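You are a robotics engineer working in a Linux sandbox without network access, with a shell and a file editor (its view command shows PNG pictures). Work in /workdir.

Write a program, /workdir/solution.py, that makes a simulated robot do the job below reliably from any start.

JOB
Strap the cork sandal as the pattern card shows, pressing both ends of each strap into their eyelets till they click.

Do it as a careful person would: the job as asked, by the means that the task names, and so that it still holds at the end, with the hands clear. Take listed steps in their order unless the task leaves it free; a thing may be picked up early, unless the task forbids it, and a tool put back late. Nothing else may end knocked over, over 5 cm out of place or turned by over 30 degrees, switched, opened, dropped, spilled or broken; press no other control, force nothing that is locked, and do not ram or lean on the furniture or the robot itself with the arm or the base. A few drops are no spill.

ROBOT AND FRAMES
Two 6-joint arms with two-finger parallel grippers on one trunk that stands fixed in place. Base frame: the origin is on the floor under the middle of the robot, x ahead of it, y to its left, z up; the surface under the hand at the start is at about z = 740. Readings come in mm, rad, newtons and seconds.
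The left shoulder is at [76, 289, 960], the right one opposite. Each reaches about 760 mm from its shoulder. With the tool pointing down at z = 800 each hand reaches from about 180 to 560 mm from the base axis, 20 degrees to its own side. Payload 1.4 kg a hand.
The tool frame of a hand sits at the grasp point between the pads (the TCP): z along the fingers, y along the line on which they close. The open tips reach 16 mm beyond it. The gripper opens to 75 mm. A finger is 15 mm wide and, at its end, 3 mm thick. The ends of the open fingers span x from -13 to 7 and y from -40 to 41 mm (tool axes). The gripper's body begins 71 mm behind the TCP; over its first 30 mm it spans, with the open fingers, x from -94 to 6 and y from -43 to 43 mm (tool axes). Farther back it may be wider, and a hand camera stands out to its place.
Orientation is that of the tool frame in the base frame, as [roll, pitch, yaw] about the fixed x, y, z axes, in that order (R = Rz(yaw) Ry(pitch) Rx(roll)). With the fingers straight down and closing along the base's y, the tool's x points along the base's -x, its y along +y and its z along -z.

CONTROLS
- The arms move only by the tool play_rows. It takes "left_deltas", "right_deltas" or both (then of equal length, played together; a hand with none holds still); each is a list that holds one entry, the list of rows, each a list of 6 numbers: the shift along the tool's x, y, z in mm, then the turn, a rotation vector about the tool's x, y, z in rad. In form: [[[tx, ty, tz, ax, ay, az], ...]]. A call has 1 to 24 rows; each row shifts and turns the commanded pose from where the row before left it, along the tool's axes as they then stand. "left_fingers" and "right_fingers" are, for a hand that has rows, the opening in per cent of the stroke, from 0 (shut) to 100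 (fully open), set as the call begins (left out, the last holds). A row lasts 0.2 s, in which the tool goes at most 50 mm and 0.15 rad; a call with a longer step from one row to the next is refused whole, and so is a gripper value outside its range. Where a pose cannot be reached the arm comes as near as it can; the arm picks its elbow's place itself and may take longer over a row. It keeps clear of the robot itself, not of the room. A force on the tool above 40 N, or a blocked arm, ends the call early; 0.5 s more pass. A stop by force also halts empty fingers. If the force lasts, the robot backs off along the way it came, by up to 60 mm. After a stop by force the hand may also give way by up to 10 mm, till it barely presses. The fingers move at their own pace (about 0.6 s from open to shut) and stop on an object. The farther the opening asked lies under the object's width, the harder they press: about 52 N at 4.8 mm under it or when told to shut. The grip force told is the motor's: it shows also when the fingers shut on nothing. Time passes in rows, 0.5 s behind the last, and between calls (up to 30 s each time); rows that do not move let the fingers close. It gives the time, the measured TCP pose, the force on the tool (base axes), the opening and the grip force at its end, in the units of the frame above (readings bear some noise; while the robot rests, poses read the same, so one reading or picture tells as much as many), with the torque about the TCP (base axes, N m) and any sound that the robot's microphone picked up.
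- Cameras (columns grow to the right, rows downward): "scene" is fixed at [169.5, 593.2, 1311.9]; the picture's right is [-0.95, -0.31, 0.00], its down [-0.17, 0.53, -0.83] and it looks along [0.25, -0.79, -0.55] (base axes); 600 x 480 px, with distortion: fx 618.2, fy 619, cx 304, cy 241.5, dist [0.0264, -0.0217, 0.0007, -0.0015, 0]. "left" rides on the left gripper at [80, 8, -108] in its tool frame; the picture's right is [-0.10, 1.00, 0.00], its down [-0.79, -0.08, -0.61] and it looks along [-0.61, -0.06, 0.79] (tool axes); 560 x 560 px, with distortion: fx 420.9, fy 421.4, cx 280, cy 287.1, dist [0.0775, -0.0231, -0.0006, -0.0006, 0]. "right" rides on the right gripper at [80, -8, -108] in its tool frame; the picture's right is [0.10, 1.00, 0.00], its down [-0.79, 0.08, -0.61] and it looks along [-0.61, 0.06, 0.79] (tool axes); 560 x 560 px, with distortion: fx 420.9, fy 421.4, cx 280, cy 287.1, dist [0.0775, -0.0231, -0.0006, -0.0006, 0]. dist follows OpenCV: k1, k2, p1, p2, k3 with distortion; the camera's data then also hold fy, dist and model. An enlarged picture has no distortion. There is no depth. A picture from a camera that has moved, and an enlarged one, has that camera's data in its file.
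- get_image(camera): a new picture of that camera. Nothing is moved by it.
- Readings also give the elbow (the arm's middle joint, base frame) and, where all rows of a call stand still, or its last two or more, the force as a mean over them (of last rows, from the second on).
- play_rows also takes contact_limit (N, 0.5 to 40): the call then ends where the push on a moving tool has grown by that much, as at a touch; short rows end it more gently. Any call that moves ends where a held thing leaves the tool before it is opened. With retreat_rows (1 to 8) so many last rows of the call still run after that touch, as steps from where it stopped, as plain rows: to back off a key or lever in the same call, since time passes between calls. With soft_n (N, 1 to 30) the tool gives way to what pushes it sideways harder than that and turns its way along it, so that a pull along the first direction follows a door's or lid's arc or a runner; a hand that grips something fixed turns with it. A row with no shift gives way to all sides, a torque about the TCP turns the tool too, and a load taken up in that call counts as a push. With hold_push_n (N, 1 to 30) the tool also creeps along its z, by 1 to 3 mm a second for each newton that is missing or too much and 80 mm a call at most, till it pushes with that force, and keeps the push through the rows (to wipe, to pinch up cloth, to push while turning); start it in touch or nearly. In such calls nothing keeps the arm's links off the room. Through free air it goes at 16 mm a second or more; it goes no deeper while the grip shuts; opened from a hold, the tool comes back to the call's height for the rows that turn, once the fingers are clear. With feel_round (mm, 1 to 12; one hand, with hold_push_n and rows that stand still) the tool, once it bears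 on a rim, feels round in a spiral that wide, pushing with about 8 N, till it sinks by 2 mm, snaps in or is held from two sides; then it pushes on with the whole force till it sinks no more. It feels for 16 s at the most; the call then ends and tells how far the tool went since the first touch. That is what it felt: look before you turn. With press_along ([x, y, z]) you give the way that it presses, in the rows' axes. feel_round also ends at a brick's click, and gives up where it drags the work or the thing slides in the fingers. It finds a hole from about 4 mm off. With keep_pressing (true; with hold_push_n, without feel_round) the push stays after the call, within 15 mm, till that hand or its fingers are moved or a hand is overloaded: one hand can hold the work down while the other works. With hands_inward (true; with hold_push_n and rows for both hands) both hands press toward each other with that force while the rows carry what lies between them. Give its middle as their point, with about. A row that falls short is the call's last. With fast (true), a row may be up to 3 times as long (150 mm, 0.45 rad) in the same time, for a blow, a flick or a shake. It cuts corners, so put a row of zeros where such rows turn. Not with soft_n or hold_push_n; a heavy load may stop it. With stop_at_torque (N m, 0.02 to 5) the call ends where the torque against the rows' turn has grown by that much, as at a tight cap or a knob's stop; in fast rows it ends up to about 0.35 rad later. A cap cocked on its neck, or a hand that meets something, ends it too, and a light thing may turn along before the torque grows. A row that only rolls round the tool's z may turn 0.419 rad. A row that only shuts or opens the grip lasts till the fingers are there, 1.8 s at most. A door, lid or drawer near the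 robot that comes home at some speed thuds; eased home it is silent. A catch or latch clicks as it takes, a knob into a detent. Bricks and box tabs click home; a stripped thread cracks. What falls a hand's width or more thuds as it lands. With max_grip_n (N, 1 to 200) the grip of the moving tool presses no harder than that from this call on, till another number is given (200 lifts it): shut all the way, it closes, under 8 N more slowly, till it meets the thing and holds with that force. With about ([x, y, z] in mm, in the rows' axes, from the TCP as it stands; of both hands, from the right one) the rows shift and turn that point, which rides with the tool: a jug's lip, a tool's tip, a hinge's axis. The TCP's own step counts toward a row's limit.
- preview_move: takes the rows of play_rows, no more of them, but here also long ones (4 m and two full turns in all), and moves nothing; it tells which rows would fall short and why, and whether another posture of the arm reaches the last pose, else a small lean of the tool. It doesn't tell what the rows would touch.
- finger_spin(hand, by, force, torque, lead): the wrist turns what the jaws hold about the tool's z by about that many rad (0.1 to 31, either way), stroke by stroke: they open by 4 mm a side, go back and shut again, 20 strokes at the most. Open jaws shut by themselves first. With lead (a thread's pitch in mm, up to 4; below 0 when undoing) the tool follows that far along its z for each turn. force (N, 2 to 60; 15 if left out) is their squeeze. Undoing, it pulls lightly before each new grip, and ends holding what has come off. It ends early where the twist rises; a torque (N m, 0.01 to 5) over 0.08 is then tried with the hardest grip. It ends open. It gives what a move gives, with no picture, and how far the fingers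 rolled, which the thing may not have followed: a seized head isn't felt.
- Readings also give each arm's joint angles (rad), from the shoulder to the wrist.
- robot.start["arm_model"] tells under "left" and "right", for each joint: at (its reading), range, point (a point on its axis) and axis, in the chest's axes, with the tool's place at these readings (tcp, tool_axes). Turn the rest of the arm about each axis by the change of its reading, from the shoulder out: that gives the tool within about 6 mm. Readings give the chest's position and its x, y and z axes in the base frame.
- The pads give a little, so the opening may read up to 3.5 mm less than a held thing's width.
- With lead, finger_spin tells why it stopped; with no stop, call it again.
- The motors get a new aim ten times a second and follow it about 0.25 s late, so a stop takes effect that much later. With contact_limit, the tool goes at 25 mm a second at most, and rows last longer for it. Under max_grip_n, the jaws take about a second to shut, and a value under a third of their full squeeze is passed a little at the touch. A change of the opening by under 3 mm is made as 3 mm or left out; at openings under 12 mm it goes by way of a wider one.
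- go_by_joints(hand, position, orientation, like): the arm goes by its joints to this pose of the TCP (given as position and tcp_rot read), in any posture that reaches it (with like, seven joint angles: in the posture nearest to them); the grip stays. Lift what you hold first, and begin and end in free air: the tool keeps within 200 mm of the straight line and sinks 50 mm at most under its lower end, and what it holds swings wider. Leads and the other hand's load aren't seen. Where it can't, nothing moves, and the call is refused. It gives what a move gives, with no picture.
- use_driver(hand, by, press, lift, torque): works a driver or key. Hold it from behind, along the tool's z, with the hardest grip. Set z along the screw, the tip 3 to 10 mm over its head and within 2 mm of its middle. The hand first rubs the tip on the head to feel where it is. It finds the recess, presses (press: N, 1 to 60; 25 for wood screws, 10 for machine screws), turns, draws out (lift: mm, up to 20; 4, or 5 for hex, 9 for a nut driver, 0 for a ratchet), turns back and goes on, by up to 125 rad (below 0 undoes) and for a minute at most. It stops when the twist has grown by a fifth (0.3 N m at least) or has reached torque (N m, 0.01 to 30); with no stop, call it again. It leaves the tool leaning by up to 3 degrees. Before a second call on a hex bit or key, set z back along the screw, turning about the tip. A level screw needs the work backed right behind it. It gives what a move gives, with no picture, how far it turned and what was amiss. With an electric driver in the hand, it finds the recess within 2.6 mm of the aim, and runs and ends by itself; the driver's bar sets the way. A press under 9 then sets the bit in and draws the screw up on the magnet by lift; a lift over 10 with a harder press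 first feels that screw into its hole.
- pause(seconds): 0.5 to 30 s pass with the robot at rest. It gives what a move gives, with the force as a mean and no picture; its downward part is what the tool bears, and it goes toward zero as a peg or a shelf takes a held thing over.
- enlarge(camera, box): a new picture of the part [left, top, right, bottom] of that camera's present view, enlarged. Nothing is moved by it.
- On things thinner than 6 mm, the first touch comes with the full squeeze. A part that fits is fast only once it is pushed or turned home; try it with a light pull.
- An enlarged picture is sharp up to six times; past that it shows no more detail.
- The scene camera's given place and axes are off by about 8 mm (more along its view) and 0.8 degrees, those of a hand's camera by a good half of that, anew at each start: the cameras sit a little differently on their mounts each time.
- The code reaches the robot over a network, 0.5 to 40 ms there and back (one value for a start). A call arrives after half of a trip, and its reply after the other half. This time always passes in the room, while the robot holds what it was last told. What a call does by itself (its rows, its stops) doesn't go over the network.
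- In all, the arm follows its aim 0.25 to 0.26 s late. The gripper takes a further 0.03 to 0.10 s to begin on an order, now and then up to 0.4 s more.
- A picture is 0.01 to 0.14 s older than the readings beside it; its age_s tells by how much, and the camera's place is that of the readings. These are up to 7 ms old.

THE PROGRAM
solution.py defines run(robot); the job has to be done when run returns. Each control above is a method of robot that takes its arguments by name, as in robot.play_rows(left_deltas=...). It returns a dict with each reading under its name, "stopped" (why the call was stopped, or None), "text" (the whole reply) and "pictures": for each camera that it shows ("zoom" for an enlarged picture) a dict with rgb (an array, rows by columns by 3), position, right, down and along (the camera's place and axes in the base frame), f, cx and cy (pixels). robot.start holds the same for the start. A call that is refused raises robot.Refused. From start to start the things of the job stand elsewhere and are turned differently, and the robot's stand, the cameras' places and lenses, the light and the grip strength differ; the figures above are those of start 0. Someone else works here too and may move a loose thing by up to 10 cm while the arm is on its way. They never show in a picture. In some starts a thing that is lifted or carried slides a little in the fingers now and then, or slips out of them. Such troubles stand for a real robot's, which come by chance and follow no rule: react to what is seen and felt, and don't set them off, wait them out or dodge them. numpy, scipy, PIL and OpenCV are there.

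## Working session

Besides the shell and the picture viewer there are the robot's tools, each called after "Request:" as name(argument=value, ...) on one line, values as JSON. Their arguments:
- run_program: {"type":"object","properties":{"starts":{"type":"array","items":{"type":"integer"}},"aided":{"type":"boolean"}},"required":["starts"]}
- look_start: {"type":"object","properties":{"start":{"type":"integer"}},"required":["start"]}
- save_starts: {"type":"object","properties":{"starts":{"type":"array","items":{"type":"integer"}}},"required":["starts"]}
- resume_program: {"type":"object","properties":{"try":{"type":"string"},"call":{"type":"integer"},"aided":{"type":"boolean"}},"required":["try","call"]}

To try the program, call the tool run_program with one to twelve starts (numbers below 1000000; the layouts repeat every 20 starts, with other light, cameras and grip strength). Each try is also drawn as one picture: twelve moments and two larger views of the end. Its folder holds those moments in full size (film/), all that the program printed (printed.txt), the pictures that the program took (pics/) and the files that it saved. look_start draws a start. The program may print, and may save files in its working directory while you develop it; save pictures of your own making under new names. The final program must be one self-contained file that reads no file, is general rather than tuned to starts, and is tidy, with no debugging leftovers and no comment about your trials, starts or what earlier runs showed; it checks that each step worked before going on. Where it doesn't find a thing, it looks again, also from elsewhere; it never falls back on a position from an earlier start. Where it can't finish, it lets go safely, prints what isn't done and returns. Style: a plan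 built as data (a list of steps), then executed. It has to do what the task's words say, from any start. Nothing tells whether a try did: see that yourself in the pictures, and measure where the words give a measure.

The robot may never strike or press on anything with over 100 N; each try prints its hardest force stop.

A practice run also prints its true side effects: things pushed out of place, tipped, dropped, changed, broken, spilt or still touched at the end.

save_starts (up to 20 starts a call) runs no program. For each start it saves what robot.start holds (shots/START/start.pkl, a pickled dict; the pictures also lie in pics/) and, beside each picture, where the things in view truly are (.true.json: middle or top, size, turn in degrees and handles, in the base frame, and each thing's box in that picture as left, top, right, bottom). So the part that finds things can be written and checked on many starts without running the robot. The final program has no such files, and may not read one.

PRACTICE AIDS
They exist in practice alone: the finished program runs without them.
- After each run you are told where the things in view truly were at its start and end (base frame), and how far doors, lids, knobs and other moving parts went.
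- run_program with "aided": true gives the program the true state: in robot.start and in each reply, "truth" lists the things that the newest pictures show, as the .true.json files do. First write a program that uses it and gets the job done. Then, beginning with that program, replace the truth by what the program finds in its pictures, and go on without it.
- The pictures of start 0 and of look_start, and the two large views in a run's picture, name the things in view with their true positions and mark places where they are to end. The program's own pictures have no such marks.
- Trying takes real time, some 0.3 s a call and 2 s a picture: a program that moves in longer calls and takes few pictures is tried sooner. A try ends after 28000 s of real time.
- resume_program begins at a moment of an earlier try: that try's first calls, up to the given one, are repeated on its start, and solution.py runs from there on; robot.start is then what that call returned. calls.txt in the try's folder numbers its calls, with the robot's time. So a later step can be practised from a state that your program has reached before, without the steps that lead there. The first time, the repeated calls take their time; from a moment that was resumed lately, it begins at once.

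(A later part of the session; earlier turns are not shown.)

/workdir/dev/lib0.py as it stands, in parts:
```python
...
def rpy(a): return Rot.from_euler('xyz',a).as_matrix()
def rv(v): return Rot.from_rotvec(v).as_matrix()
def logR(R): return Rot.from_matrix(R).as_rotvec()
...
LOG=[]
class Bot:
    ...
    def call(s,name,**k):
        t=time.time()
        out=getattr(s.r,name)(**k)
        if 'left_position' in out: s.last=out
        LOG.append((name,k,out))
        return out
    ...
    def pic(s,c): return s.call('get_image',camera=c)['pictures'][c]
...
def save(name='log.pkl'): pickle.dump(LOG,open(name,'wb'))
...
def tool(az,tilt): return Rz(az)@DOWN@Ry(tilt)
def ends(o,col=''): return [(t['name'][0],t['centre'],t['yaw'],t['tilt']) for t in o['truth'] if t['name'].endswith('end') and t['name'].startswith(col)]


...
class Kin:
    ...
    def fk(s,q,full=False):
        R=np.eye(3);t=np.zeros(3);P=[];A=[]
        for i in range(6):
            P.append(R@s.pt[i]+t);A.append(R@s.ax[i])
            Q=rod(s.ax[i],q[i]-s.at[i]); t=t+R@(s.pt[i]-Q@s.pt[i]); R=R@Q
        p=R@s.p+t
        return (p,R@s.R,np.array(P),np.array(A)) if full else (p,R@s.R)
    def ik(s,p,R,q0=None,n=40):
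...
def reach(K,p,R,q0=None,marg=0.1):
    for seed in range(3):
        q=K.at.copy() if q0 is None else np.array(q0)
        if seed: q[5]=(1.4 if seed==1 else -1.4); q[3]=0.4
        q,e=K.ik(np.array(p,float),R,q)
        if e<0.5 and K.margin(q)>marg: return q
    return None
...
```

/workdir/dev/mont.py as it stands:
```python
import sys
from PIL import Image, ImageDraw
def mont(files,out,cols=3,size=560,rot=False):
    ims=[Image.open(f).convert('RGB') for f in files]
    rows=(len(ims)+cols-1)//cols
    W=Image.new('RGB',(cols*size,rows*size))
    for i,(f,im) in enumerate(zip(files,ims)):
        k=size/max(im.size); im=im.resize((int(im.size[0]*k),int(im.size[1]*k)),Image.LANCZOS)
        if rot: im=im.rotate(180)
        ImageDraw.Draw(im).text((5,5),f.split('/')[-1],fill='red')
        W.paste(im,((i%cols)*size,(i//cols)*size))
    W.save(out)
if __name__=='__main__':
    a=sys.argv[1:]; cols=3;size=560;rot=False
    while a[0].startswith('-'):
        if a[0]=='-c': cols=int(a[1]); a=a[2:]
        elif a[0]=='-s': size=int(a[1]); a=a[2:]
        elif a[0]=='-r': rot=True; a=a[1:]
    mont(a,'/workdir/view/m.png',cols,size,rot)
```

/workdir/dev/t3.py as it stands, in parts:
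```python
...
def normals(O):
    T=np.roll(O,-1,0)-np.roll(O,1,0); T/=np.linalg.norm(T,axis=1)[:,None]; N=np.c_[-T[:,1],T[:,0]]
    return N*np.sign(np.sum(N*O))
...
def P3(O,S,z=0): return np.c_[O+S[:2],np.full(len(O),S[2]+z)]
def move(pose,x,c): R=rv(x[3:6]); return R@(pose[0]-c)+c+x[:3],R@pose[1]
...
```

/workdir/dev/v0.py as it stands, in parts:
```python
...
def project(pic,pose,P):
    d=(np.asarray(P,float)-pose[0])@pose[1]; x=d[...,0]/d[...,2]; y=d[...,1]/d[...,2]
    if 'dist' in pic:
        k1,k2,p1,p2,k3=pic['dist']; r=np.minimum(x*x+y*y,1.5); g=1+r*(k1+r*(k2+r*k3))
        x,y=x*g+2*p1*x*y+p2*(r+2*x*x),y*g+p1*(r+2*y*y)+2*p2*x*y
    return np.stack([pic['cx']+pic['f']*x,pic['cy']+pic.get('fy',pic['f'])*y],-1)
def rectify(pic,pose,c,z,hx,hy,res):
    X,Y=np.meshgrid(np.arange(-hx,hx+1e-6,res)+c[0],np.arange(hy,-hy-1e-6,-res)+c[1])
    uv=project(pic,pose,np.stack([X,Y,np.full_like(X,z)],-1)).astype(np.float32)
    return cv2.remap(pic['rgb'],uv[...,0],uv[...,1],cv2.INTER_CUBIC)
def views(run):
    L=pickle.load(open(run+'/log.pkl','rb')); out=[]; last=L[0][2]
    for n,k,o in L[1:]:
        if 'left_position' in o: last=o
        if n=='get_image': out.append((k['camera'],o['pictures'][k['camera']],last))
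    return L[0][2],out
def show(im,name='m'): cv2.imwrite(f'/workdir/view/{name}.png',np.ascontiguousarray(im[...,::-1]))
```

```bash
cd /workdir; cat > dev/t4.py <<'EOF'
from t3 import *
from scipy.sparse import lil_matrix
O,E,D=pickle.load(open('dev/ba.pkl','rb'))
D=[d for d in D if d['q']>0.6]; N=normals(O); n0=len(O)
def unpack(x): return O+N*x[:n0,None],E+x[n0:n0+16].reshape(8,2),x[n0+16],x[n0+17],x[n0+18:].reshape(-1,6)
def res(x,split=False):
    o,e,ez,bias,ps=unpack(x); R=[];A=[];B=[]
    for d,p in zip(D,ps):
        pose=move(d['p'],p,d['S']); u,n,ok=d['m']
        a=(np.sum((project(d['pic'],pose,P3(o,d['S']))-u)*n,1)+bias)*ok; b=((project(d['pic'],pose,P3(e,d['S'],ez))-d['e'][:,:2])*(d['e'][:,2:]>0.6)).ravel()*2
        R+= [a,b];A.append(a[ok]);B.append(b[b!=0]/2)
    if split: return np.concatenate(A),np.concatenate(B)
    return np.concatenate(R+[[(o[:,0].max()-123)*.3,(o[:,0].min()+123)*.3,(o[:,1].max()+o[:,1].min())*.3,np.sum(e[::2,0]-e[1::2,0])*.3],x[:n0]*0.02])
x0=np.zeros(n0+18+6*len(D)); m=n0+16
Sp=lil_matrix((len(res(x0)),len(x0)))
for i in range(len(D)):
    Sp[i*m:(i+1)*m,n0+18+6*i:n0+24+6*i]=1; Sp[i*m:(i+1)*m,n0+16:n0+18]=1
    for j in range(m): Sp[i*m+j,j if j<n0 else n0+(j-n0)//2*2]=1; Sp[i*m+j,j if j<n0 else n0+(j-n0)//2*2+1]=1
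b=len(D)*m; Sp[b:b+4,:m]=1
for j in range(n0): Sp[b+4+j,j]=1
import scipy.sparse as sp, scipy.sparse.linalg as sl
from scipy.optimize._numdiff import approx_derivative, group_columns
Sp[b:b+4,:]=0; Sp=Sp.tocsr(); Sp.eliminate_zeros(); G=group_columns(Sp); x=x0
for it in range(6):
    r=res(x); Jm=approx_derivative(res,x,method='2-point',abs_step=1e-5,sparsity=(Sp,G)).tolil()
    o=unpack(x)[0]; 
    Jm[b,o[:,0].argmax()]=.3*N[o[:,0].argmax(),0]; Jm[b+1,o[:,0].argmin()]=.3*N[o[:,0].argmin(),0]; Jm[b+2,o[:,1].argmax()]=.3*N[o[:,1].argmax(),1]; Jm[b+2,o[:,1].argmin()]=.3*N[o[:,1].argmin(),1]
    for k in range(8): Jm[b+3,n0+2*k]=.3*(1-2*(k%2))
    w=1/(1+(r/0.4)**2); w[b:b+4]=1e3; Jm=Jm.tocsr(); H=(Jm.T@sp.diags(w)@Jm).toarray(); x=x-np.linalg.solve(H+1e-6*np.eye(len(x)),Jm.T@(w*r))
    a,bb=res(x,True); print(np.median(np.abs(a)),np.median(np.abs(bb)),len(bb)/2)
o,e,ez,bias,ps=unpack(x); print(np.round(e,2),ez,bias,o.min(0),o.max(0))
for d,p in zip(D,ps): d['p']=move(d['p'],p,d['S'])
pickle.dump((o,e,D),open('dev/ba2.pkl','wb'))
ims=np.array([rectify(d['pic'],d['p'],d['S'],772,140,60,0.18) for d in D if d['p'][0][2]-772>190]); show(np.median(ims,0).astype(np.uint8))
EOF
time python3 dev/t4.py
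```

```text
0.09097378981620605 0.21911107756817216 624.0
0.09434416316273088 0.12230311219710188 624.0
0.0959086841525993 0.10180601939043754 624.0
0.09633590676155666 0.09405277536947665 624.0
0.09675901191291399 0.08909495431413461 624.0
0.09697573902855358 0.08728723209983968 624.0
[[ 70.9   33.63]
 [ 70.73 -30.37]
 [ 27.06  30.67]
 [ 27.12 -33.58]
 [-16.5   15.77]
 [-16.45 -25.34]
 [-69.78  19.63]
 [-69.73 -21.73]] 0.6365788095130425 -0.04304287034741692 [-123.00005413  -44.5827186 ] [122.99830663  44.58230721]
real	0m7.349s
user	0m6.442s
sys	0m1.534s
```

View /workdir/view/m.png

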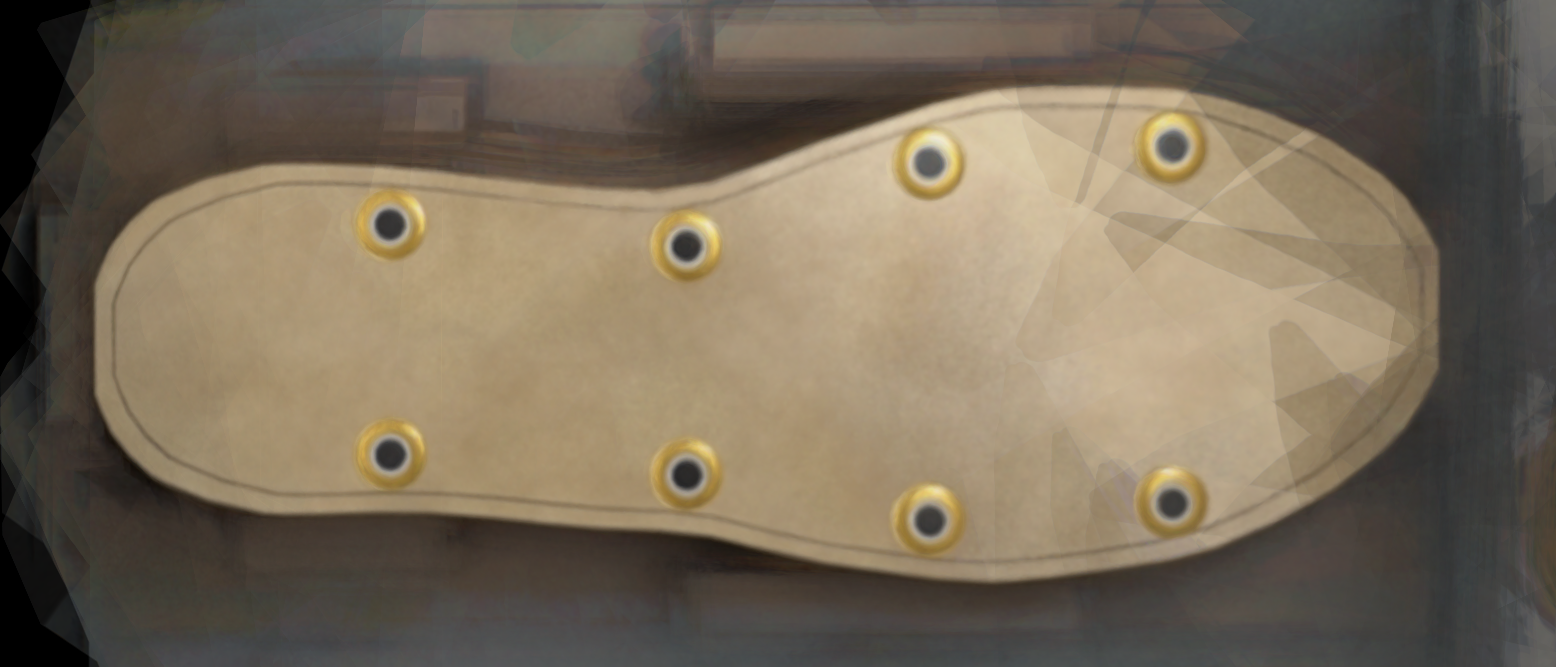

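```bash
cd /workdir; cat > dev/t5.py <<'EOF'
from t3 import *
O,E,D=pickle.load(open('dev/ba2.pkl','rb'))
np.set_printoptions(precision=2,suppress=True,linewidth=170)
def grav(K,q):
    p,R,P,A=K.fk(q,True)
    coms=[(P[1]+P[2])/2,(P[2]+P[3])/2,(P[3]+P[4])/2,(P[4]+P[5])/2,p+R@[-44,0,-90]]; ms=[1.4,1.0,.45,.4,.7]
    return np.array([sum(np.cross(c-P[j],[0,0,-9.81*m])@A[j] for k,(c,m) in enumerate(zip(coms,ms)) if k+1>=j)/1000 for j in range(6)])
for run in('runs/005_start0','runs/005_start5'):
  st,V=views(run)
  for h in('left','right'):
    K=Kin(st,h); ds=[d for d in D if d['run']==run and d['h']==h]; prev=K.at
    for d in ds:
        d['qj']=np.array(d['rd'][h+'_joint angles'])[J]; t=np.array(d['rd'][h+'_position']),rpy(d['rd'][h+'_tcp_rot']); d['t']=t
        d['qj'],_=K.ik(*t,d['qj']); d['g']=grav(K,d['qj']); d['dir']=np.sign(d['qj']-prev); prev=d['qj']
    def res(x,mode):
        out=[]
        for d in ds:
            dq=x[:6].copy()
            if 'c' in mode: dq+=x[12:18]*d['g']
            if 'b' in mode: dq+=x[18:24]*np.tanh(d['g']/0.1)
            if 'd' in mode: dq+=x[24:30]*d['dir']
            if 's' in mode: dq+=x[30:36]*(d['qj']-ds[0]['qj'])
            p,R=K.fk(d['qj']+dq); t,T=d['t']; c=T.T@(d['p0'][0]-t)+x[6:9]; C=rv(x[9:12])@T.T@d['p0'][1]
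            pc,Rc=p+R@c,R@C
            if 'B' in mode: pc=rv(x[39:42])@(pc-d['S'])+d['S']+x[36:39]; Rc=rv(x[39:42])@Rc
            # error of a point 150 mm ahead of the camera, and of the angle
            out.append(np.r_[d['p'][0]+d['p'][1][:,2]*150-pc-Rc[:,2]*150,np.degrees(logR(d['p'][1]@Rc.T))])
        return np.array(out)
    print(run,h,'raw rms',np.sqrt((res(np.zeros(42),'')**2).mean(0)))
    sig=np.r_[[.05]*6,[5]*3,[.01]*3,[.02]*6,[.01]*6,[.01]*6,[.02]*6,[5]*3,[.02]*3]
    for mode in('','c','cb','cd','cs','cB','cbdsB'):
        x=least_squares(lambda x:np.r_[(res(x,mode)*[1,1,1,2,2,2]).ravel()*2,x/sig],np.zeros(42),x_scale=sig).x
        print('  ',mode.ljust(5),np.sqrt((res(x,mode)**2).mean(0)))
        if mode in('','cbdsB'): print('      off',np.degrees(x[:6]),'cam',x[6:9],np.degrees(x[9:12]))
        if mode=='cbdsB': print('      c',np.degrees(x[12:18]),'b',np.degrees(x[18:24]),'d',np.degrees(x[24:30]),'\n      s%',100*x[30:36],'B',x[36:39],np.degrees(x[39:42]))
EOF
time python3 dev/t5.py
```

```text
runs/005_start0 left raw rms [2.   9.77 4.91 3.12 0.54 2.68]
         [0.91 1.46 1.1  0.22 0.16 0.16]
      off [-0.25  1.43 -0.78  2.2   1.46 -2.88] cam [ 0.02 -2.53 -2.08] [ 0.17 -0.19  0.13]
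   c     [0.75 1.34 0.94 0.25 0.12 0.16]
   cb    [0.76 1.32 0.95 0.26 0.12 0.16]
   cd    [0.69 1.07 0.88 0.25 0.12 0.15]
   cs    [0.67 0.98 0.82 0.19 0.11 0.25]
   cB    [0.74 0.85 0.61 0.15 0.13 0.13]
   cbdsB [0.58 0.61 0.26 0.12 0.1  0.14]
      off [-0.31  0.14  0.92  0.69  0.56 -1.99] cam [ 0.27 -2.7  -4.92] [ 0.17 -0.27  0.15]
      c [-0.   -0.01  0.09  0.22  0.06  0.  ] b [ 0.    0.01  0.04  0.46 -0.    0.  ] d [-0.05 -0.06 -0.01 -0.01 -0.12 -0.18] 
      s% [-1.58 -0.94 -1.48 -0.48 -0.06 -0.03] B [ 4.62 -2.25 -3.18] [ 0.79 -0.69 -0.95]
runs/005_start0 right raw rms [1.94 4.39 3.23 1.65 1.26 2.01]
         [0.78 0.75 0.79 0.21 0.26 0.18]
      off [-0.28  0.19 -0.03  0.87  0.95  1.84] cam [-1.92  1.62  1.6 ] [0.36 0.14 0.05]
   c     [0.65 0.56 0.72 0.21 0.17 0.18]
   cb    [0.55 0.53 0.71 0.22 0.15 0.18]
   cd    [0.59 0.49 0.61 0.21 0.16 0.17]
   cs    [0.52 0.45 0.46 0.23 0.13 0.17]
   cB    [0.51 0.45 0.41 0.16 0.12 0.13]
   cbdsB [0.28 0.32 0.19 0.16 0.08 0.1 ]
      off [-0.28  0.19  0.48  0.63  0.56  2.28] cam [-2.09  1.21  0.18] [0.26 0.11 0.05]
      c [-0.   -0.03  0.03  0.31 -0.09 -0.  ] b [-0.    0.01  0.02  0.07  0.16 -0.  ] d [-0.03 -0.05 -0.02 -0.03 -0.09 -0.2 ] 
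      s% [-0.19 -0.71 -1.61 -1.36  0.23  0.15] B [4.23 1.58 0.58] [-0.18 -0.57  0.47]
runs/005_start5 left raw rms [6.41 8.55 2.26 0.41 0.43 0.26]
         [1.05 0.92 1.23 0.21 0.47 0.2 ]
      off [ 0.02 -0.35  1.08 -0.51 -0.15 -0.21] cam [-4.    8.94  0.48] [-0.09 -0.61 -0.33]
   c     [0.83 0.96 0.92 0.27 0.37 0.18]
   cb    [0.79 0.94 0.93 0.26 0.36 0.18]
   cd    [0.8  0.96 0.69 0.25 0.34 0.18]
   cs    [0.58 0.74 0.81 0.18 0.21 0.17]
   cB    [0.69 0.82 0.69 0.17 0.15 0.13]
   cbdsB [0.58 0.65 0.39 0.13 0.11 0.14]
      off [-0.12  0.44  1.58 -1.51 -0.52 -0.08] cam [-4.66  9.19 -0.83] [-0.06 -0.45 -0.3 ]
      c [ 0.   -0.07 -0.02  0.73  0.05  0.  ] b [0.   0.02 0.06 0.11 0.06 0.  ] d [-0.06 -0.06  0.01 -0.03 -0.11 -0.13] 
      s% [-0.43 -0.54 -1.8  -0.58 -0.09  0.04] B [-1.87  1.78 -0.42] [ 0.45 -0.35 -0.05]
runs/005_start5 right raw rms [2.49 8.78 6.05 0.96 2.97 2.64]
         [1.72 1.58 1.47 0.55 0.56 0.26]
      off [ 0.99 -1.54  3.04 -3.52  0.42 -1.92] cam [-5.03  1.94  3.91] [ 0.56  0.6  -0.18]
   c     [1.15 1.37 1.27 0.64 0.43 0.22]
   cb    [1.1  1.37 1.23 0.62 0.41 0.22]
   cd    [1.03 1.27 1.22 0.63 0.4  0.21]
   cs    [0.86 1.06 1.13 0.53 0.28 0.19]
   cB    [0.65 0.8  1.   0.55 0.18 0.12]
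   cbdsB [0.39 0.72 0.88 0.51 0.14 0.15]
      off [ 0.75 -0.22  2.04 -4.07  0.1  -2.75] cam [-5.61  1.35  3.21] [ 0.38  0.68 -0.15]
      c [ 0.    0.02 -0.08  0.71  0.28 -0.  ] b [ 0.   -0.01  0.08  0.19 -0.01 -0.  ] d [ 0.03 -0.04 -0.03 -0.06 -0.06 -0.09] 
      s% [-0.81 -1.94 -1.57  1.07  0.09  0.04] B [-4.88 -1.11  4.94] [-0.1  -0.55 -0.71]
real	0m30.832s
user	0m43.238s
sys	0m0.269s
```

```bash
cd /workdir; cat > dev/t6.py <<'EOF'
from t3 import *
O,E,D=pickle.load(open('dev/ba2.pkl','rb'))
out={}
for run in('runs/005_start0',):
  st,V=views(run)
  for h in('left','right'):
    K=Kin(st,h); ds=[d for d in D if d['run']==run and d['h']==h]
    def res(x):
        o=[]
        for d in ds:
            t,T=np.array(d['rd'][h+'_position']),rpy(d['rd'][h+'_tcp_rot']); q=np.array(d['rd'][h+'_joint angles'])[J]
            p,R=K.fk(q+x[:6]); c=T.T@(d['p0'][0]-t)+x[6:9]; C=rv(x[9:12])@T.T@d['p0'][1]; pc,Rc=p+R@c,R@C
            pc=rv(x[15:18])@(pc-d['S'])+d['S']+x[12:15]; Rc=rv(x[15:18])@Rc
            o.append(np.r_[d['p'][0]+d['p'][1][:,2]*150-pc-Rc[:,2]*150,2*np.degrees(logR(d['p'][1]@Rc.T))])
        return np.ravel(o)
    sig=np.r_[[.05]*6,[5]*3,[.01]*3,[5]*3,[.02]*3]
    x=least_squares(lambda x:np.r_[res(x)*2,x/sig],np.zeros(18),x_scale=sig).x; out[h]=np.round(x,5).tolist(); print(h,np.round(x[6:9],1),np.std(res(x)))
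open('dev/cal0.py','w').write('CAL=%r\n'%out)
EOF
python3 dev/t6.py; cat >> dev/cal0.py <<'EOF'
S0=np.array([335,-69,772.])
EY={k:S0+[x,y,0] for k,(x,y) in zip('1L 1R 2L 2R 3L 3R 4L 4R'.split(),[(70.9,33.6),(70.7,-30.4),(27.1,30.7),(27.1,-33.6),(-16.5,15.8),(-16.5,-25.3),(-69.8,19.6),(-69.7,-21.7)])}
class Arm:
    def __init__(s,b,h,st): s.b=b;s.h=h;s.K=Kin(st,h);s.x=np.array(CAL[h])
    def q(s): return s.K.ik(*s.b.pose(s.h),np.array(s.b.last[s.h+'_joint angles'])[J])[0]
    def true(s):
        p,R=s.K.fk(s.q()+s.x[:6]); B=rv(s.x[15:18]); return B@(p-S0)+S0+s.x[12:15],B@R
    def qfor(s,p,R):
        B=rv(s.x[15:18]); q=reach(s.K,B.T@(np.array(p)-S0-s.x[12:15])+S0,B.T@R,s.q(),0.03); return q-s.x[:6]
    def jgo(s,p,R,fingers=None): return jgo(s.b,s.h,s.K,s.qfor(p,R),fingers)
    def go(s,p,R,fix=0,**k):
        o=s.b.go(s.h,*s.K.fk(s.qfor(p,R)),**k)
        if o['stopped']: s.b.cmd[s.h]=s.b.pose(s.h)
        for i in range(fix):
            a,A=s.true(); c,C=s.b.cmd[s.h]; o=s.b.go(s.h,c+(p-a),R@A.T@C,still=1)
        a,A=s.true(); print('   true err',np.round(a-p,1),np.round(np.degrees(logR(A@R.T)),1)); return o
    def zoom(s,P,r):
        p,R=s.true(); sg=1 if s.h=='left' else -1
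        C=np.array([[-.1*sg,1,0],[-.79,-.08*sg,-.61],[-.61,-.06*sg,.79]]).T; d=(R@C).T@(np.array(P)-p-R@(np.array([80,8*sg,-108])+s.x[6:9]))
        u=np.array([280,287])+421*d[:2]/d[2]; return s.b.zoom(s.h,[u[0]-r,u[1]-r,u[0]+r,u[1]+r])
EOF
sed -i "s/print(h,'cmd',np.round(p,1),'err'.*/print(h[0],'err',np.round(q-p,1),'F',out[h+'_force'],'w',out[h+'_grip_width'],'t',out['t'])/" dev/lib0.py
cat > dev/e5.py <<'EOF'
def run(robot):
    b=Bot(robot); L=Arm(b,'left',robot.start); A=Arm(b,'right',robot.start)
    L.jgo([330,60,900],tool(-90,-20))
    a=np.array([np.cos(np.radians(17)),np.sin(np.radians(17)),0]); c=np.array([366,-147,746.])-7*a
    R=tool(17,-45); p=c-R@[3.1,0,12.1]
    A.jgo(p+[0,0,70],R,fingers=0); A.zoom(p+[0,0,70]+R@[7,0,16],50)
    A.go(p+[0,0,25],R,fingers=40,fix=1); b.pic('right')
    A.go(p+[0,0,.5],R,step=6,fix=1); A.zoom(c,60)
    b.go('right',*b.cmd['right'],fingers=0,still=4); A.zoom(c,50)
    A.go(p+[0,0,120],R); L.zoom(c+[0,0,120],50)
    R=tool(-90,45); e=EY['2R']; p=e+[0,0,0.6+10]-R@[3.1,0,12.1]
    A.jgo(p+[0,0,110],R); b.pic('left'); print(ends(LOG[-1][2],'red'))
    L.jgo([300,10,815],tool(-60,-35))
    A.go(p+[0,0,16],R,fix=1); b.pic('right'); print(ends(LOG[-1][2],'red'),e); L.zoom(e+[0,0,15],50)
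    ax=[float(v) for v in R.T@[0,0,-1]]
    o=b.call('play_rows',right_deltas=[[[0.]*6]*3],hold_push_n=25,feel_round=4,press_along=ax); print(o['text'].split('left_position')[0],[l for l in o['text'].split('\n') if not l.startswith(('left','right','chest'))],o['right_force'],A.true()[0]-p)
    b.cmd['right']=b.pose('right')
    L.zoom(e+[0,0,15],50); print(ends(LOG[-1][2],'red'),e)
    b.go('right',*b.cmd['right'],fingers=30,still=3)
    A.go(p+[0,-50,30],R); b.pic('left'); print(ends(LOG[-1][2],'red'))
    b.call('pause',seconds=10); b.pic('scene'); print(ends(LOG[-1][2],'red'))
    save()
EOF
cat dev/lib0.py dev/cal0.py dev/e5.py > solution.py
```

```text
left [ 0.4 -2.7 -1.8] 0.6183490125061412
right [-2.   1.3  0.8] 0.44442426090390635
```

Request:
run_program(starts=[0], aided=true)

```text
start 0: the program ran to its end; ended at 45 s after 27 calls; force stops 1, the hardest at 40 N; side effects: none; picture: runs/006_start0/film.png
truly, at the start (base frame, mm): red strap middle [291.0, -170.0, 744.0]; red strap end middle [215.0, -192.0, 746.0], turned -73.0 degrees; red strap end middle [366.0, -147.0, 746.0], turned -73.0 degrees; white strap middle [290.0, 94.0, 744.0]; white strap end middle [203.0, 106.0, 746.0], turned -98.0 degrees; white strap end middle [378.0, 82.0, 746.0], turned -98.0 degrees; green strap middle [424.0, -238.0, 744.0]; green strap end middle [326.0, -235.0, 746.0], turned -92.0 degrees; green strap end middle [522.0, -240.0, 746.0], turned -92.0 degrees; black strap middle [317.0, 39.0, 743.0]; black strap end middle [211.0, 6.0, 746.0], turned -73.0 degrees; black strap end middle [422.0, 72.0, 746.0], turned -73.0 degrees; heel plate middle [324.0, 214.0, 759.0], turned 180.0 degrees; heel tip middle [246.0, 214.0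, 762.0], turned 180.0 degrees; block heel middle [399.0, 214.0, 764.0], turned 180.0 degrees; cork sandal sole middle [335.0, -69.0, 760.0], turned 0.0 degrees
truly, at the end (base frame, mm): red strap middle [293.0, -169.0, 744.0]; red strap end middle [217.0, -192.0, 746.0], turned -73.0 degrees; red strap end middle [369.0, -146.0, 746.0], turned -74.0 degrees; white strap middle [290.0, 94.0, 744.0]; white strap end middle [203.0, 106.0, 746.0], turned -98.0 degrees; white strap end middle [378.0, 82.0, 746.0], turned -98.0 degrees; green strap middle [424.0, -238.0, 744.0]; green strap end middle [326.0, -235.0, 746.0], turned -92.0 degrees; green strap end middle [522.0, -240.0, 746.0], turned -92.0 degrees; black strap middle [317.0, 39.0, 743.0]; black strap end middle [211.0, 6.0, 746.0], turned -73.0 degrees; black strap end middle [422.0, 72.0, 746.0], turned -73.0 degrees; cork sandal sole middle [336.0, -70.0, 760.0], turned 0.0 degrees; heel plate middle [324.0, 214.0, 759.0], turned 180.0 degrees; heel tip middle [246.0, 214.0, 762.0], turned 180.0 degrees; block heel middle [399.0, 214.0, 764.0], turned 180.0 degrees
r err [ 0.3 -0.2  0.2] F [0.7, 0.2, 3.7] w 30.0 t 6.3
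r err [-0.4 -0.1 -0.9] F [0.3, -0.3, 3.4] w 30.0 t 7.2
   true err [-0.8 -0.  -1.1] [-0.1  0.1 -0.1]
r err [-1.7 -0.1  0.4] F [-8.8, -3.9, 15.6] w 30.0 t 8.8
r err [-2.6 -1.7  0.4] F [-15.8, -3.7, 25.6] w 30.0 t 9.7
   true err [-0.9 -1.5 -0.1] [-0.3  0.2 -0.3]
STOP stopped in row 1 (right hand): the force on the tool passed its limit at 40 N (the readings are from after the stop); the commanded pose is now the measured one
r err [-0.9 -0.8  1.5] F [2.0, 1.3, -4.8] w 22.1 t 10.5
r err [-0.4  0.6 -1.7] F [-0.8, -1.3, -3.4] w 22.1 t 12.0
   true err [-0.4  0.6 -1.7] [-0.5  0.6 -0.2]
[('r', [217.0, -192.0, 746.0], -73.0, 90), ('r', [369.0, -146.0, 746.0], -74.0, 90)]
r err [-1.1 -1.4  0.7] F [-1.4, -0.4, 2.1] w 22.1 t 19.1
r err [-1.3 -1.8 -0.6] F [-3.6, 1.8, 2.4] w 22.1 t 20.0
   true err [-0.2 -0.3 -1.2] [ 0.2 -0.2 -0.1]
[('r', [217.0, -192.0, 746.0], -73.0, 90), ('r', [369.0, -146.0, 746.0], -74.0, 90)] [ 362.1 -102.6  772. ]
t: 31.6
 ['t: 31.6', 'the right tool went since the first touch: [9.2, -7.9, -1.0]', 'stops so far: 1, the hardest at 40 N'] [3.2, -1.2, 8.7] [10.4260695  -1.36933214 -3.23778463]
[('r', [217.0, -192.0, 746.0], -73.0, 90), ('r', [369.0, -146.0, 746.0], -74.0, 90)] [ 362.1 -102.6  772. ]
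r err [0. 0. 0.] F [1.8, -0.1, 8.7] w 22.1 t 33.0
r err [ -3.8  -3.9 -18.3] F [-1.9, 0.6, -1.7] w 22.1 t 34.1
   true err [ -4.1  -4.4 -18.3] [-7.3  2.  -1.6]
[('r', [217.0, -192.0, 746.0], -73.0, 90), ('r', [369.0, -146.0, 746.0], -74.0, 90)]
[('r', [217.0, -192.0, 746.0], -73.0, 90), ('r', [369.0, -146.0, 746.0], -74.0, 90)]
```

```bash
cd /workdir; R=$(ls -d runs/* | tail -1); python3 dev/mont.py -s 420 -c 4 $(ls $R/pics/*.png | grep -v 000_ | head -30)
```

```text
(no output)
```

View /workdir/view/m.png

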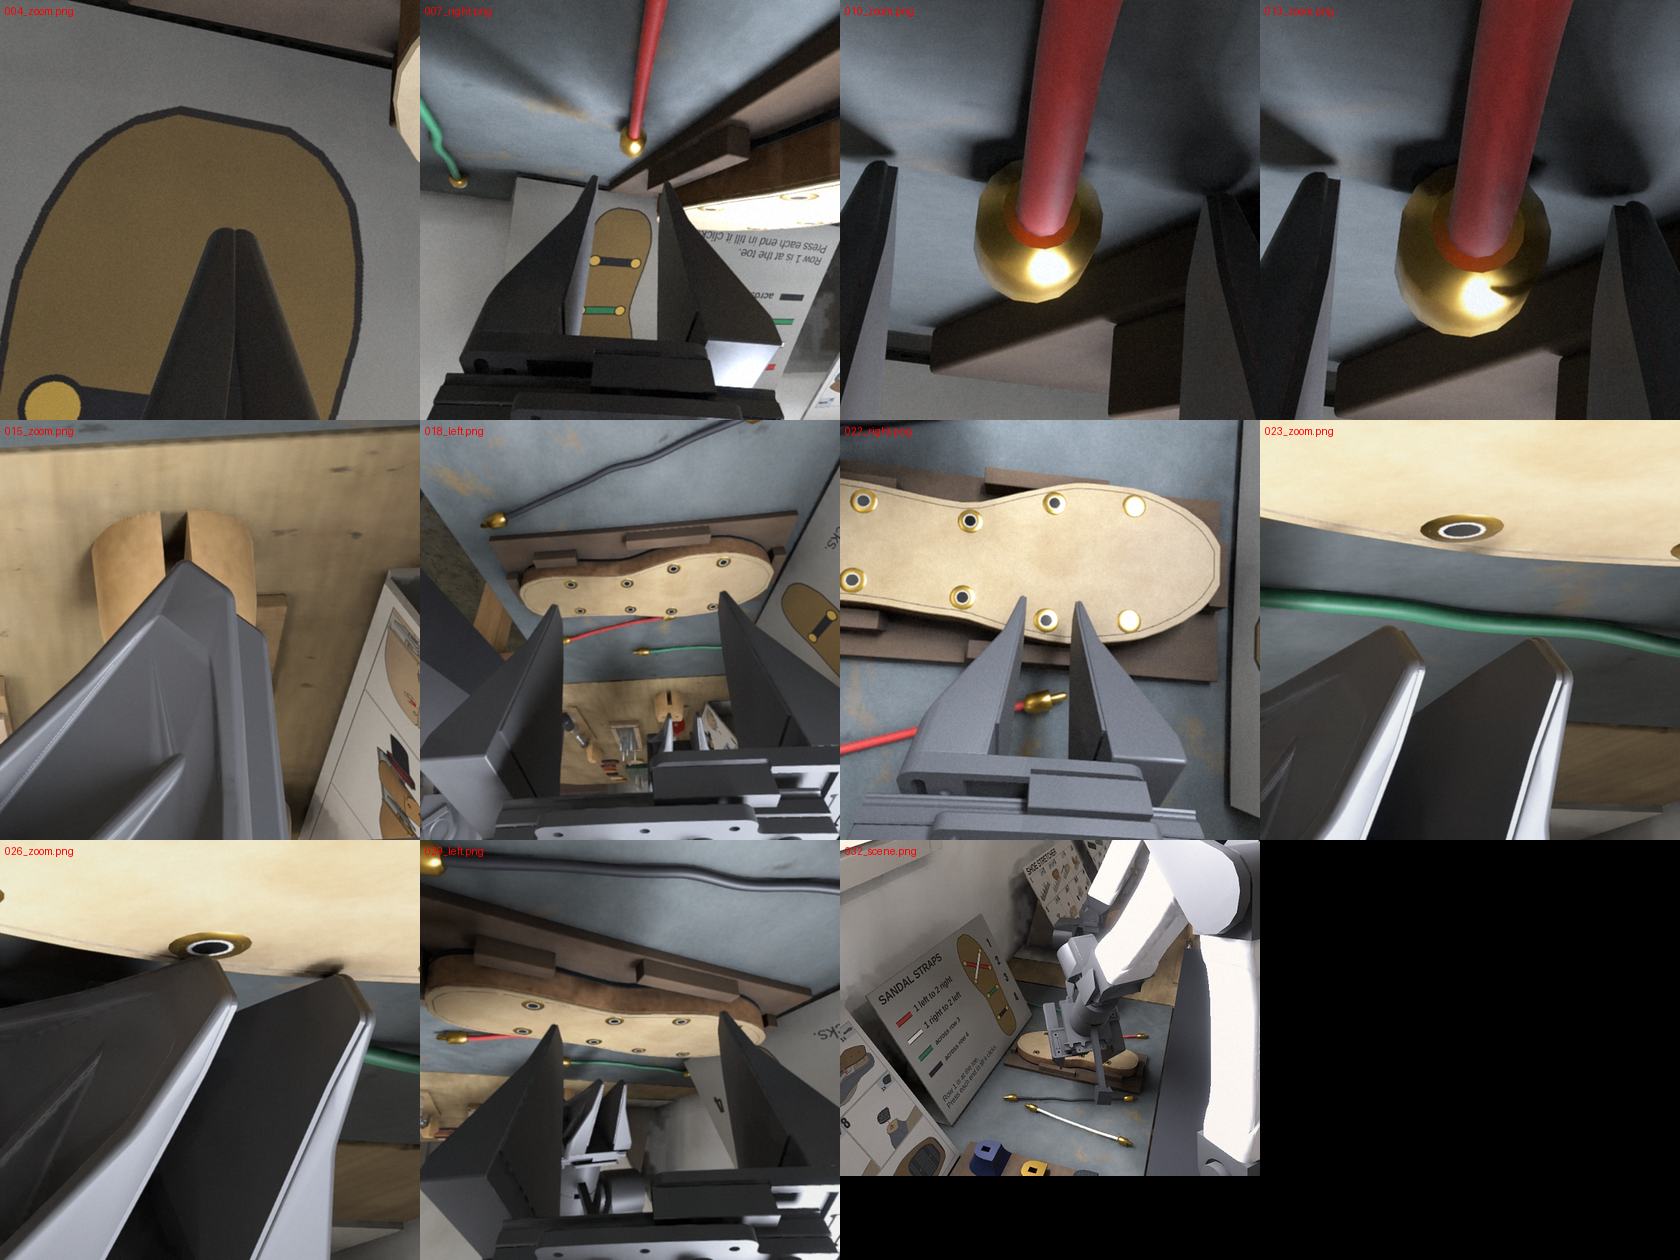

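```bash
cd /workdir; python3 - <<'EOF'
s=open('dev/e5.py').read()
s=s.replace("A.go(p+[0,0,.5],R,step=6,fix=1); A.zoom(c,60)","A.go(p+[0,0,8],R,fix=1); A.go(p+[0,0,-3],R,step=1,contact_limit=5); b.go('right',b.cmd['right'][0]+[0,0,1.5],b.cmd['right'][1]); print(A.true()[0]-p)")
s=s.replace("A.jgo(p+[0,0,70],R,fingers=0); A.zoom(p+[0,0,70]+R@[7,0,16],50)","A.jgo(p+[0,0,70],R,fingers=40)").replace("fingers=40,fix=1); b.pic('right')","fix=1)").replace("A.go(p+[0,-50,30],R)","A.go(p+[0,-40,30],tool(-90,30))")
open('dev/e5.py','w').write(s)
EOF
cat dev/lib0.py dev/cal0.py dev/e5.py > solution.py
```

```text
(no output)
```

Request:
run_program(starts=[0], aided=true)

```text
start 0: the program ran to its end; ended at 53 s after 26 calls; force stops 0; side effects: none; picture: runs/007_start0/film.png
truly, at the start (base frame, mm): red strap middle [291.0, -170.0, 744.0]; red strap end middle [215.0, -192.0, 746.0], turned -73.0 degrees; red strap end middle [366.0, -147.0, 746.0], turned -73.0 degrees; white strap middle [290.0, 94.0, 744.0]; white strap end middle [203.0, 106.0, 746.0], turned -98.0 degrees; white strap end middle [378.0, 82.0, 746.0], turned -98.0 degrees; green strap middle [424.0, -238.0, 744.0]; green strap end middle [326.0, -235.0, 746.0], turned -92.0 degrees; green strap end middle [522.0, -240.0, 746.0], turned -92.0 degrees; black strap middle [317.0, 39.0, 743.0]; black strap end middle [211.0, 6.0, 746.0], turned -73.0 degrees; black strap end middle [422.0, 72.0, 746.0], turned -73.0 degrees; heel plate middle [324.0, 214.0, 759.0], turned 180.0 degrees; heel tip middle [246.0, 214.0, 762.0], turned 180.0 degrees; block heel middle [399.0, 214.0, 764.0], turned 180.0 degrees; cork sandal sole middle [335.0, -69.0, 760.0], turned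 0.0 degrees
truly, at the end (base frame, mm): red strap middle [348.0, -33.0, 772.0]; red strap end middle [297.0, 19.0, 746.0], turned -142.0 degrees; red strap end middle [375.0, -98.0, 778.0], turned -178.0 degrees; white strap middle [290.0, 94.0, 744.0]; white strap end middle [203.0, 106.0, 746.0], turned -98.0 degrees; white strap end middle [378.0, 82.0, 746.0], turned -98.0 degrees; green strap middle [424.0, -238.0, 744.0]; green strap end middle [326.0, -235.0, 746.0], turned -92.0 degrees; green strap end middle [522.0, -240.0, 746.0], turned -92.0 degrees; black strap middle [317.0, 39.0, 743.0]; black strap end middle [211.0, 6.0, 746.0], turned -72.0 degrees; black strap end middle [422.0, 72.0, 746.0], turned -73.0 degrees; cork sandal sole middle [335.0, -69.0, 760.0], turned 0.0 degrees; heel plate middle [324.0, 214.0, 759.0], turned 180.0 degrees; heel tip middle [246.0, 214.0, 762.0], turned 180.0 degrees; block heel middle [399.0, 214.0, 764.0], turned 180.0 degrees
r err [-0.3  0.   0. ] F [0.8, 0.5, 4.1] w 29.7 t 6.3
r err [-0.7  0.1 -0.1] F [-0.3, 0.2, 2.8] w 29.7 t 7.2
   true err [-0.5  0.  -0.2] [0.  0.3 0. ]
r err [-0.9 -0.2 -1. ] F [-2.3, -0.9, 3.7] w 29.7 t 7.9
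r err [ 0.1 -0.5 -1. ] F [0.6, 0.1, -3.1] w 29.7 t 8.8
   true err [ 1.  -0.3  0.1] [-0.   0.1 -0.1]
STOP stopped in row 4 (right hand): the force on the tool changed by as much as was asked; the commanded pose now lies on the row's line, as far along as the tool got
r err [-0.7 -0.1  9. ] F [1.4, 0.6, -1.1] w 29.7 t 10.2
   true err [-0.7 -0.   8.8] [-0.2  0.3  0.1]
r err [ 1.4  0.8 -0.1] F [0.3, -0.2, -3.3] w 29.7 t 10.9
[0.65075924 0.82565924 7.15786171]
r err [ 0.9 -0.2  0. ] F [1.7, 0.6, -0.6] w 10.4 t 12.6
r err [ 0.5 -1.2 -1.9] F [-0.9, -1.3, -3.1] w 10.4 t 14.0
   true err [ 0.5 -1.2 -1.9] [ 0.2 -0.3  0.1]
[('r', [288.0, -32.0, 866.0], -97.0, 36), ('r', [366.0, -99.0, 888.0], -172.0, 2)]
r err [ 1.6 -1.8 -0.2] F [-0.3, -0.1, 2.4] w 10.4 t 21.1
r err [ 1.6 -2.3  0.1] F [0.4, -0.8, 2.0] w 10.4 t 22.0
   true err [-0.1 -0.5  0.3] [ 0.   0.1 -0.2]
[('r', [301.0, -32.0, 760.0], -103.0, 29), ('r', [366.0, -98.0, 794.0], -171.0, 1)] [ 362.1 -102.6  772. ]
t: 40.0
 ['t: 40.0', 'the right tool went since the first touch: [0.4, 2.4, -7.4]'] [-3.2, -2.2, 10.9] [ 0.20271567  3.99223553 -2.47768536]
[('r', [298.0, 18.0, 748.0], -138.0, 61), ('r', [367.0, -95.0, 781.0], -175.0, 53)] [ 362.1 -102.6  772. ]
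r err [ 0.9  0.2 -0.1] F [-1.8, 1.2, 10.7] w 22.7 t 41.5
r err [ -1.4  -3.9 -16.2] F [3.8, -0.4, -3.4] w 22.7 t 42.9
   true err [ -1.5  -4.4 -16. ] [-5.8  0.4 -0.6]
[('r', [297.0, 19.0, 746.0], -142.0, 69), ('r', [375.0, -98.0, 778.0], -178.0, 74)]
[('r', [297.0, 19.0, 746.0], -142.0, 69), ('r', [375.0, -98.0, 778.0], -178.0, 74)]
```

```bash
cd /workdir; R=$(ls -d runs/* | tail -1); python3 dev/mont.py -s 420 -c 4 $(ls $R/pics/*.png | grep -v 000_ | head -30)
```

```text
(no output)
```

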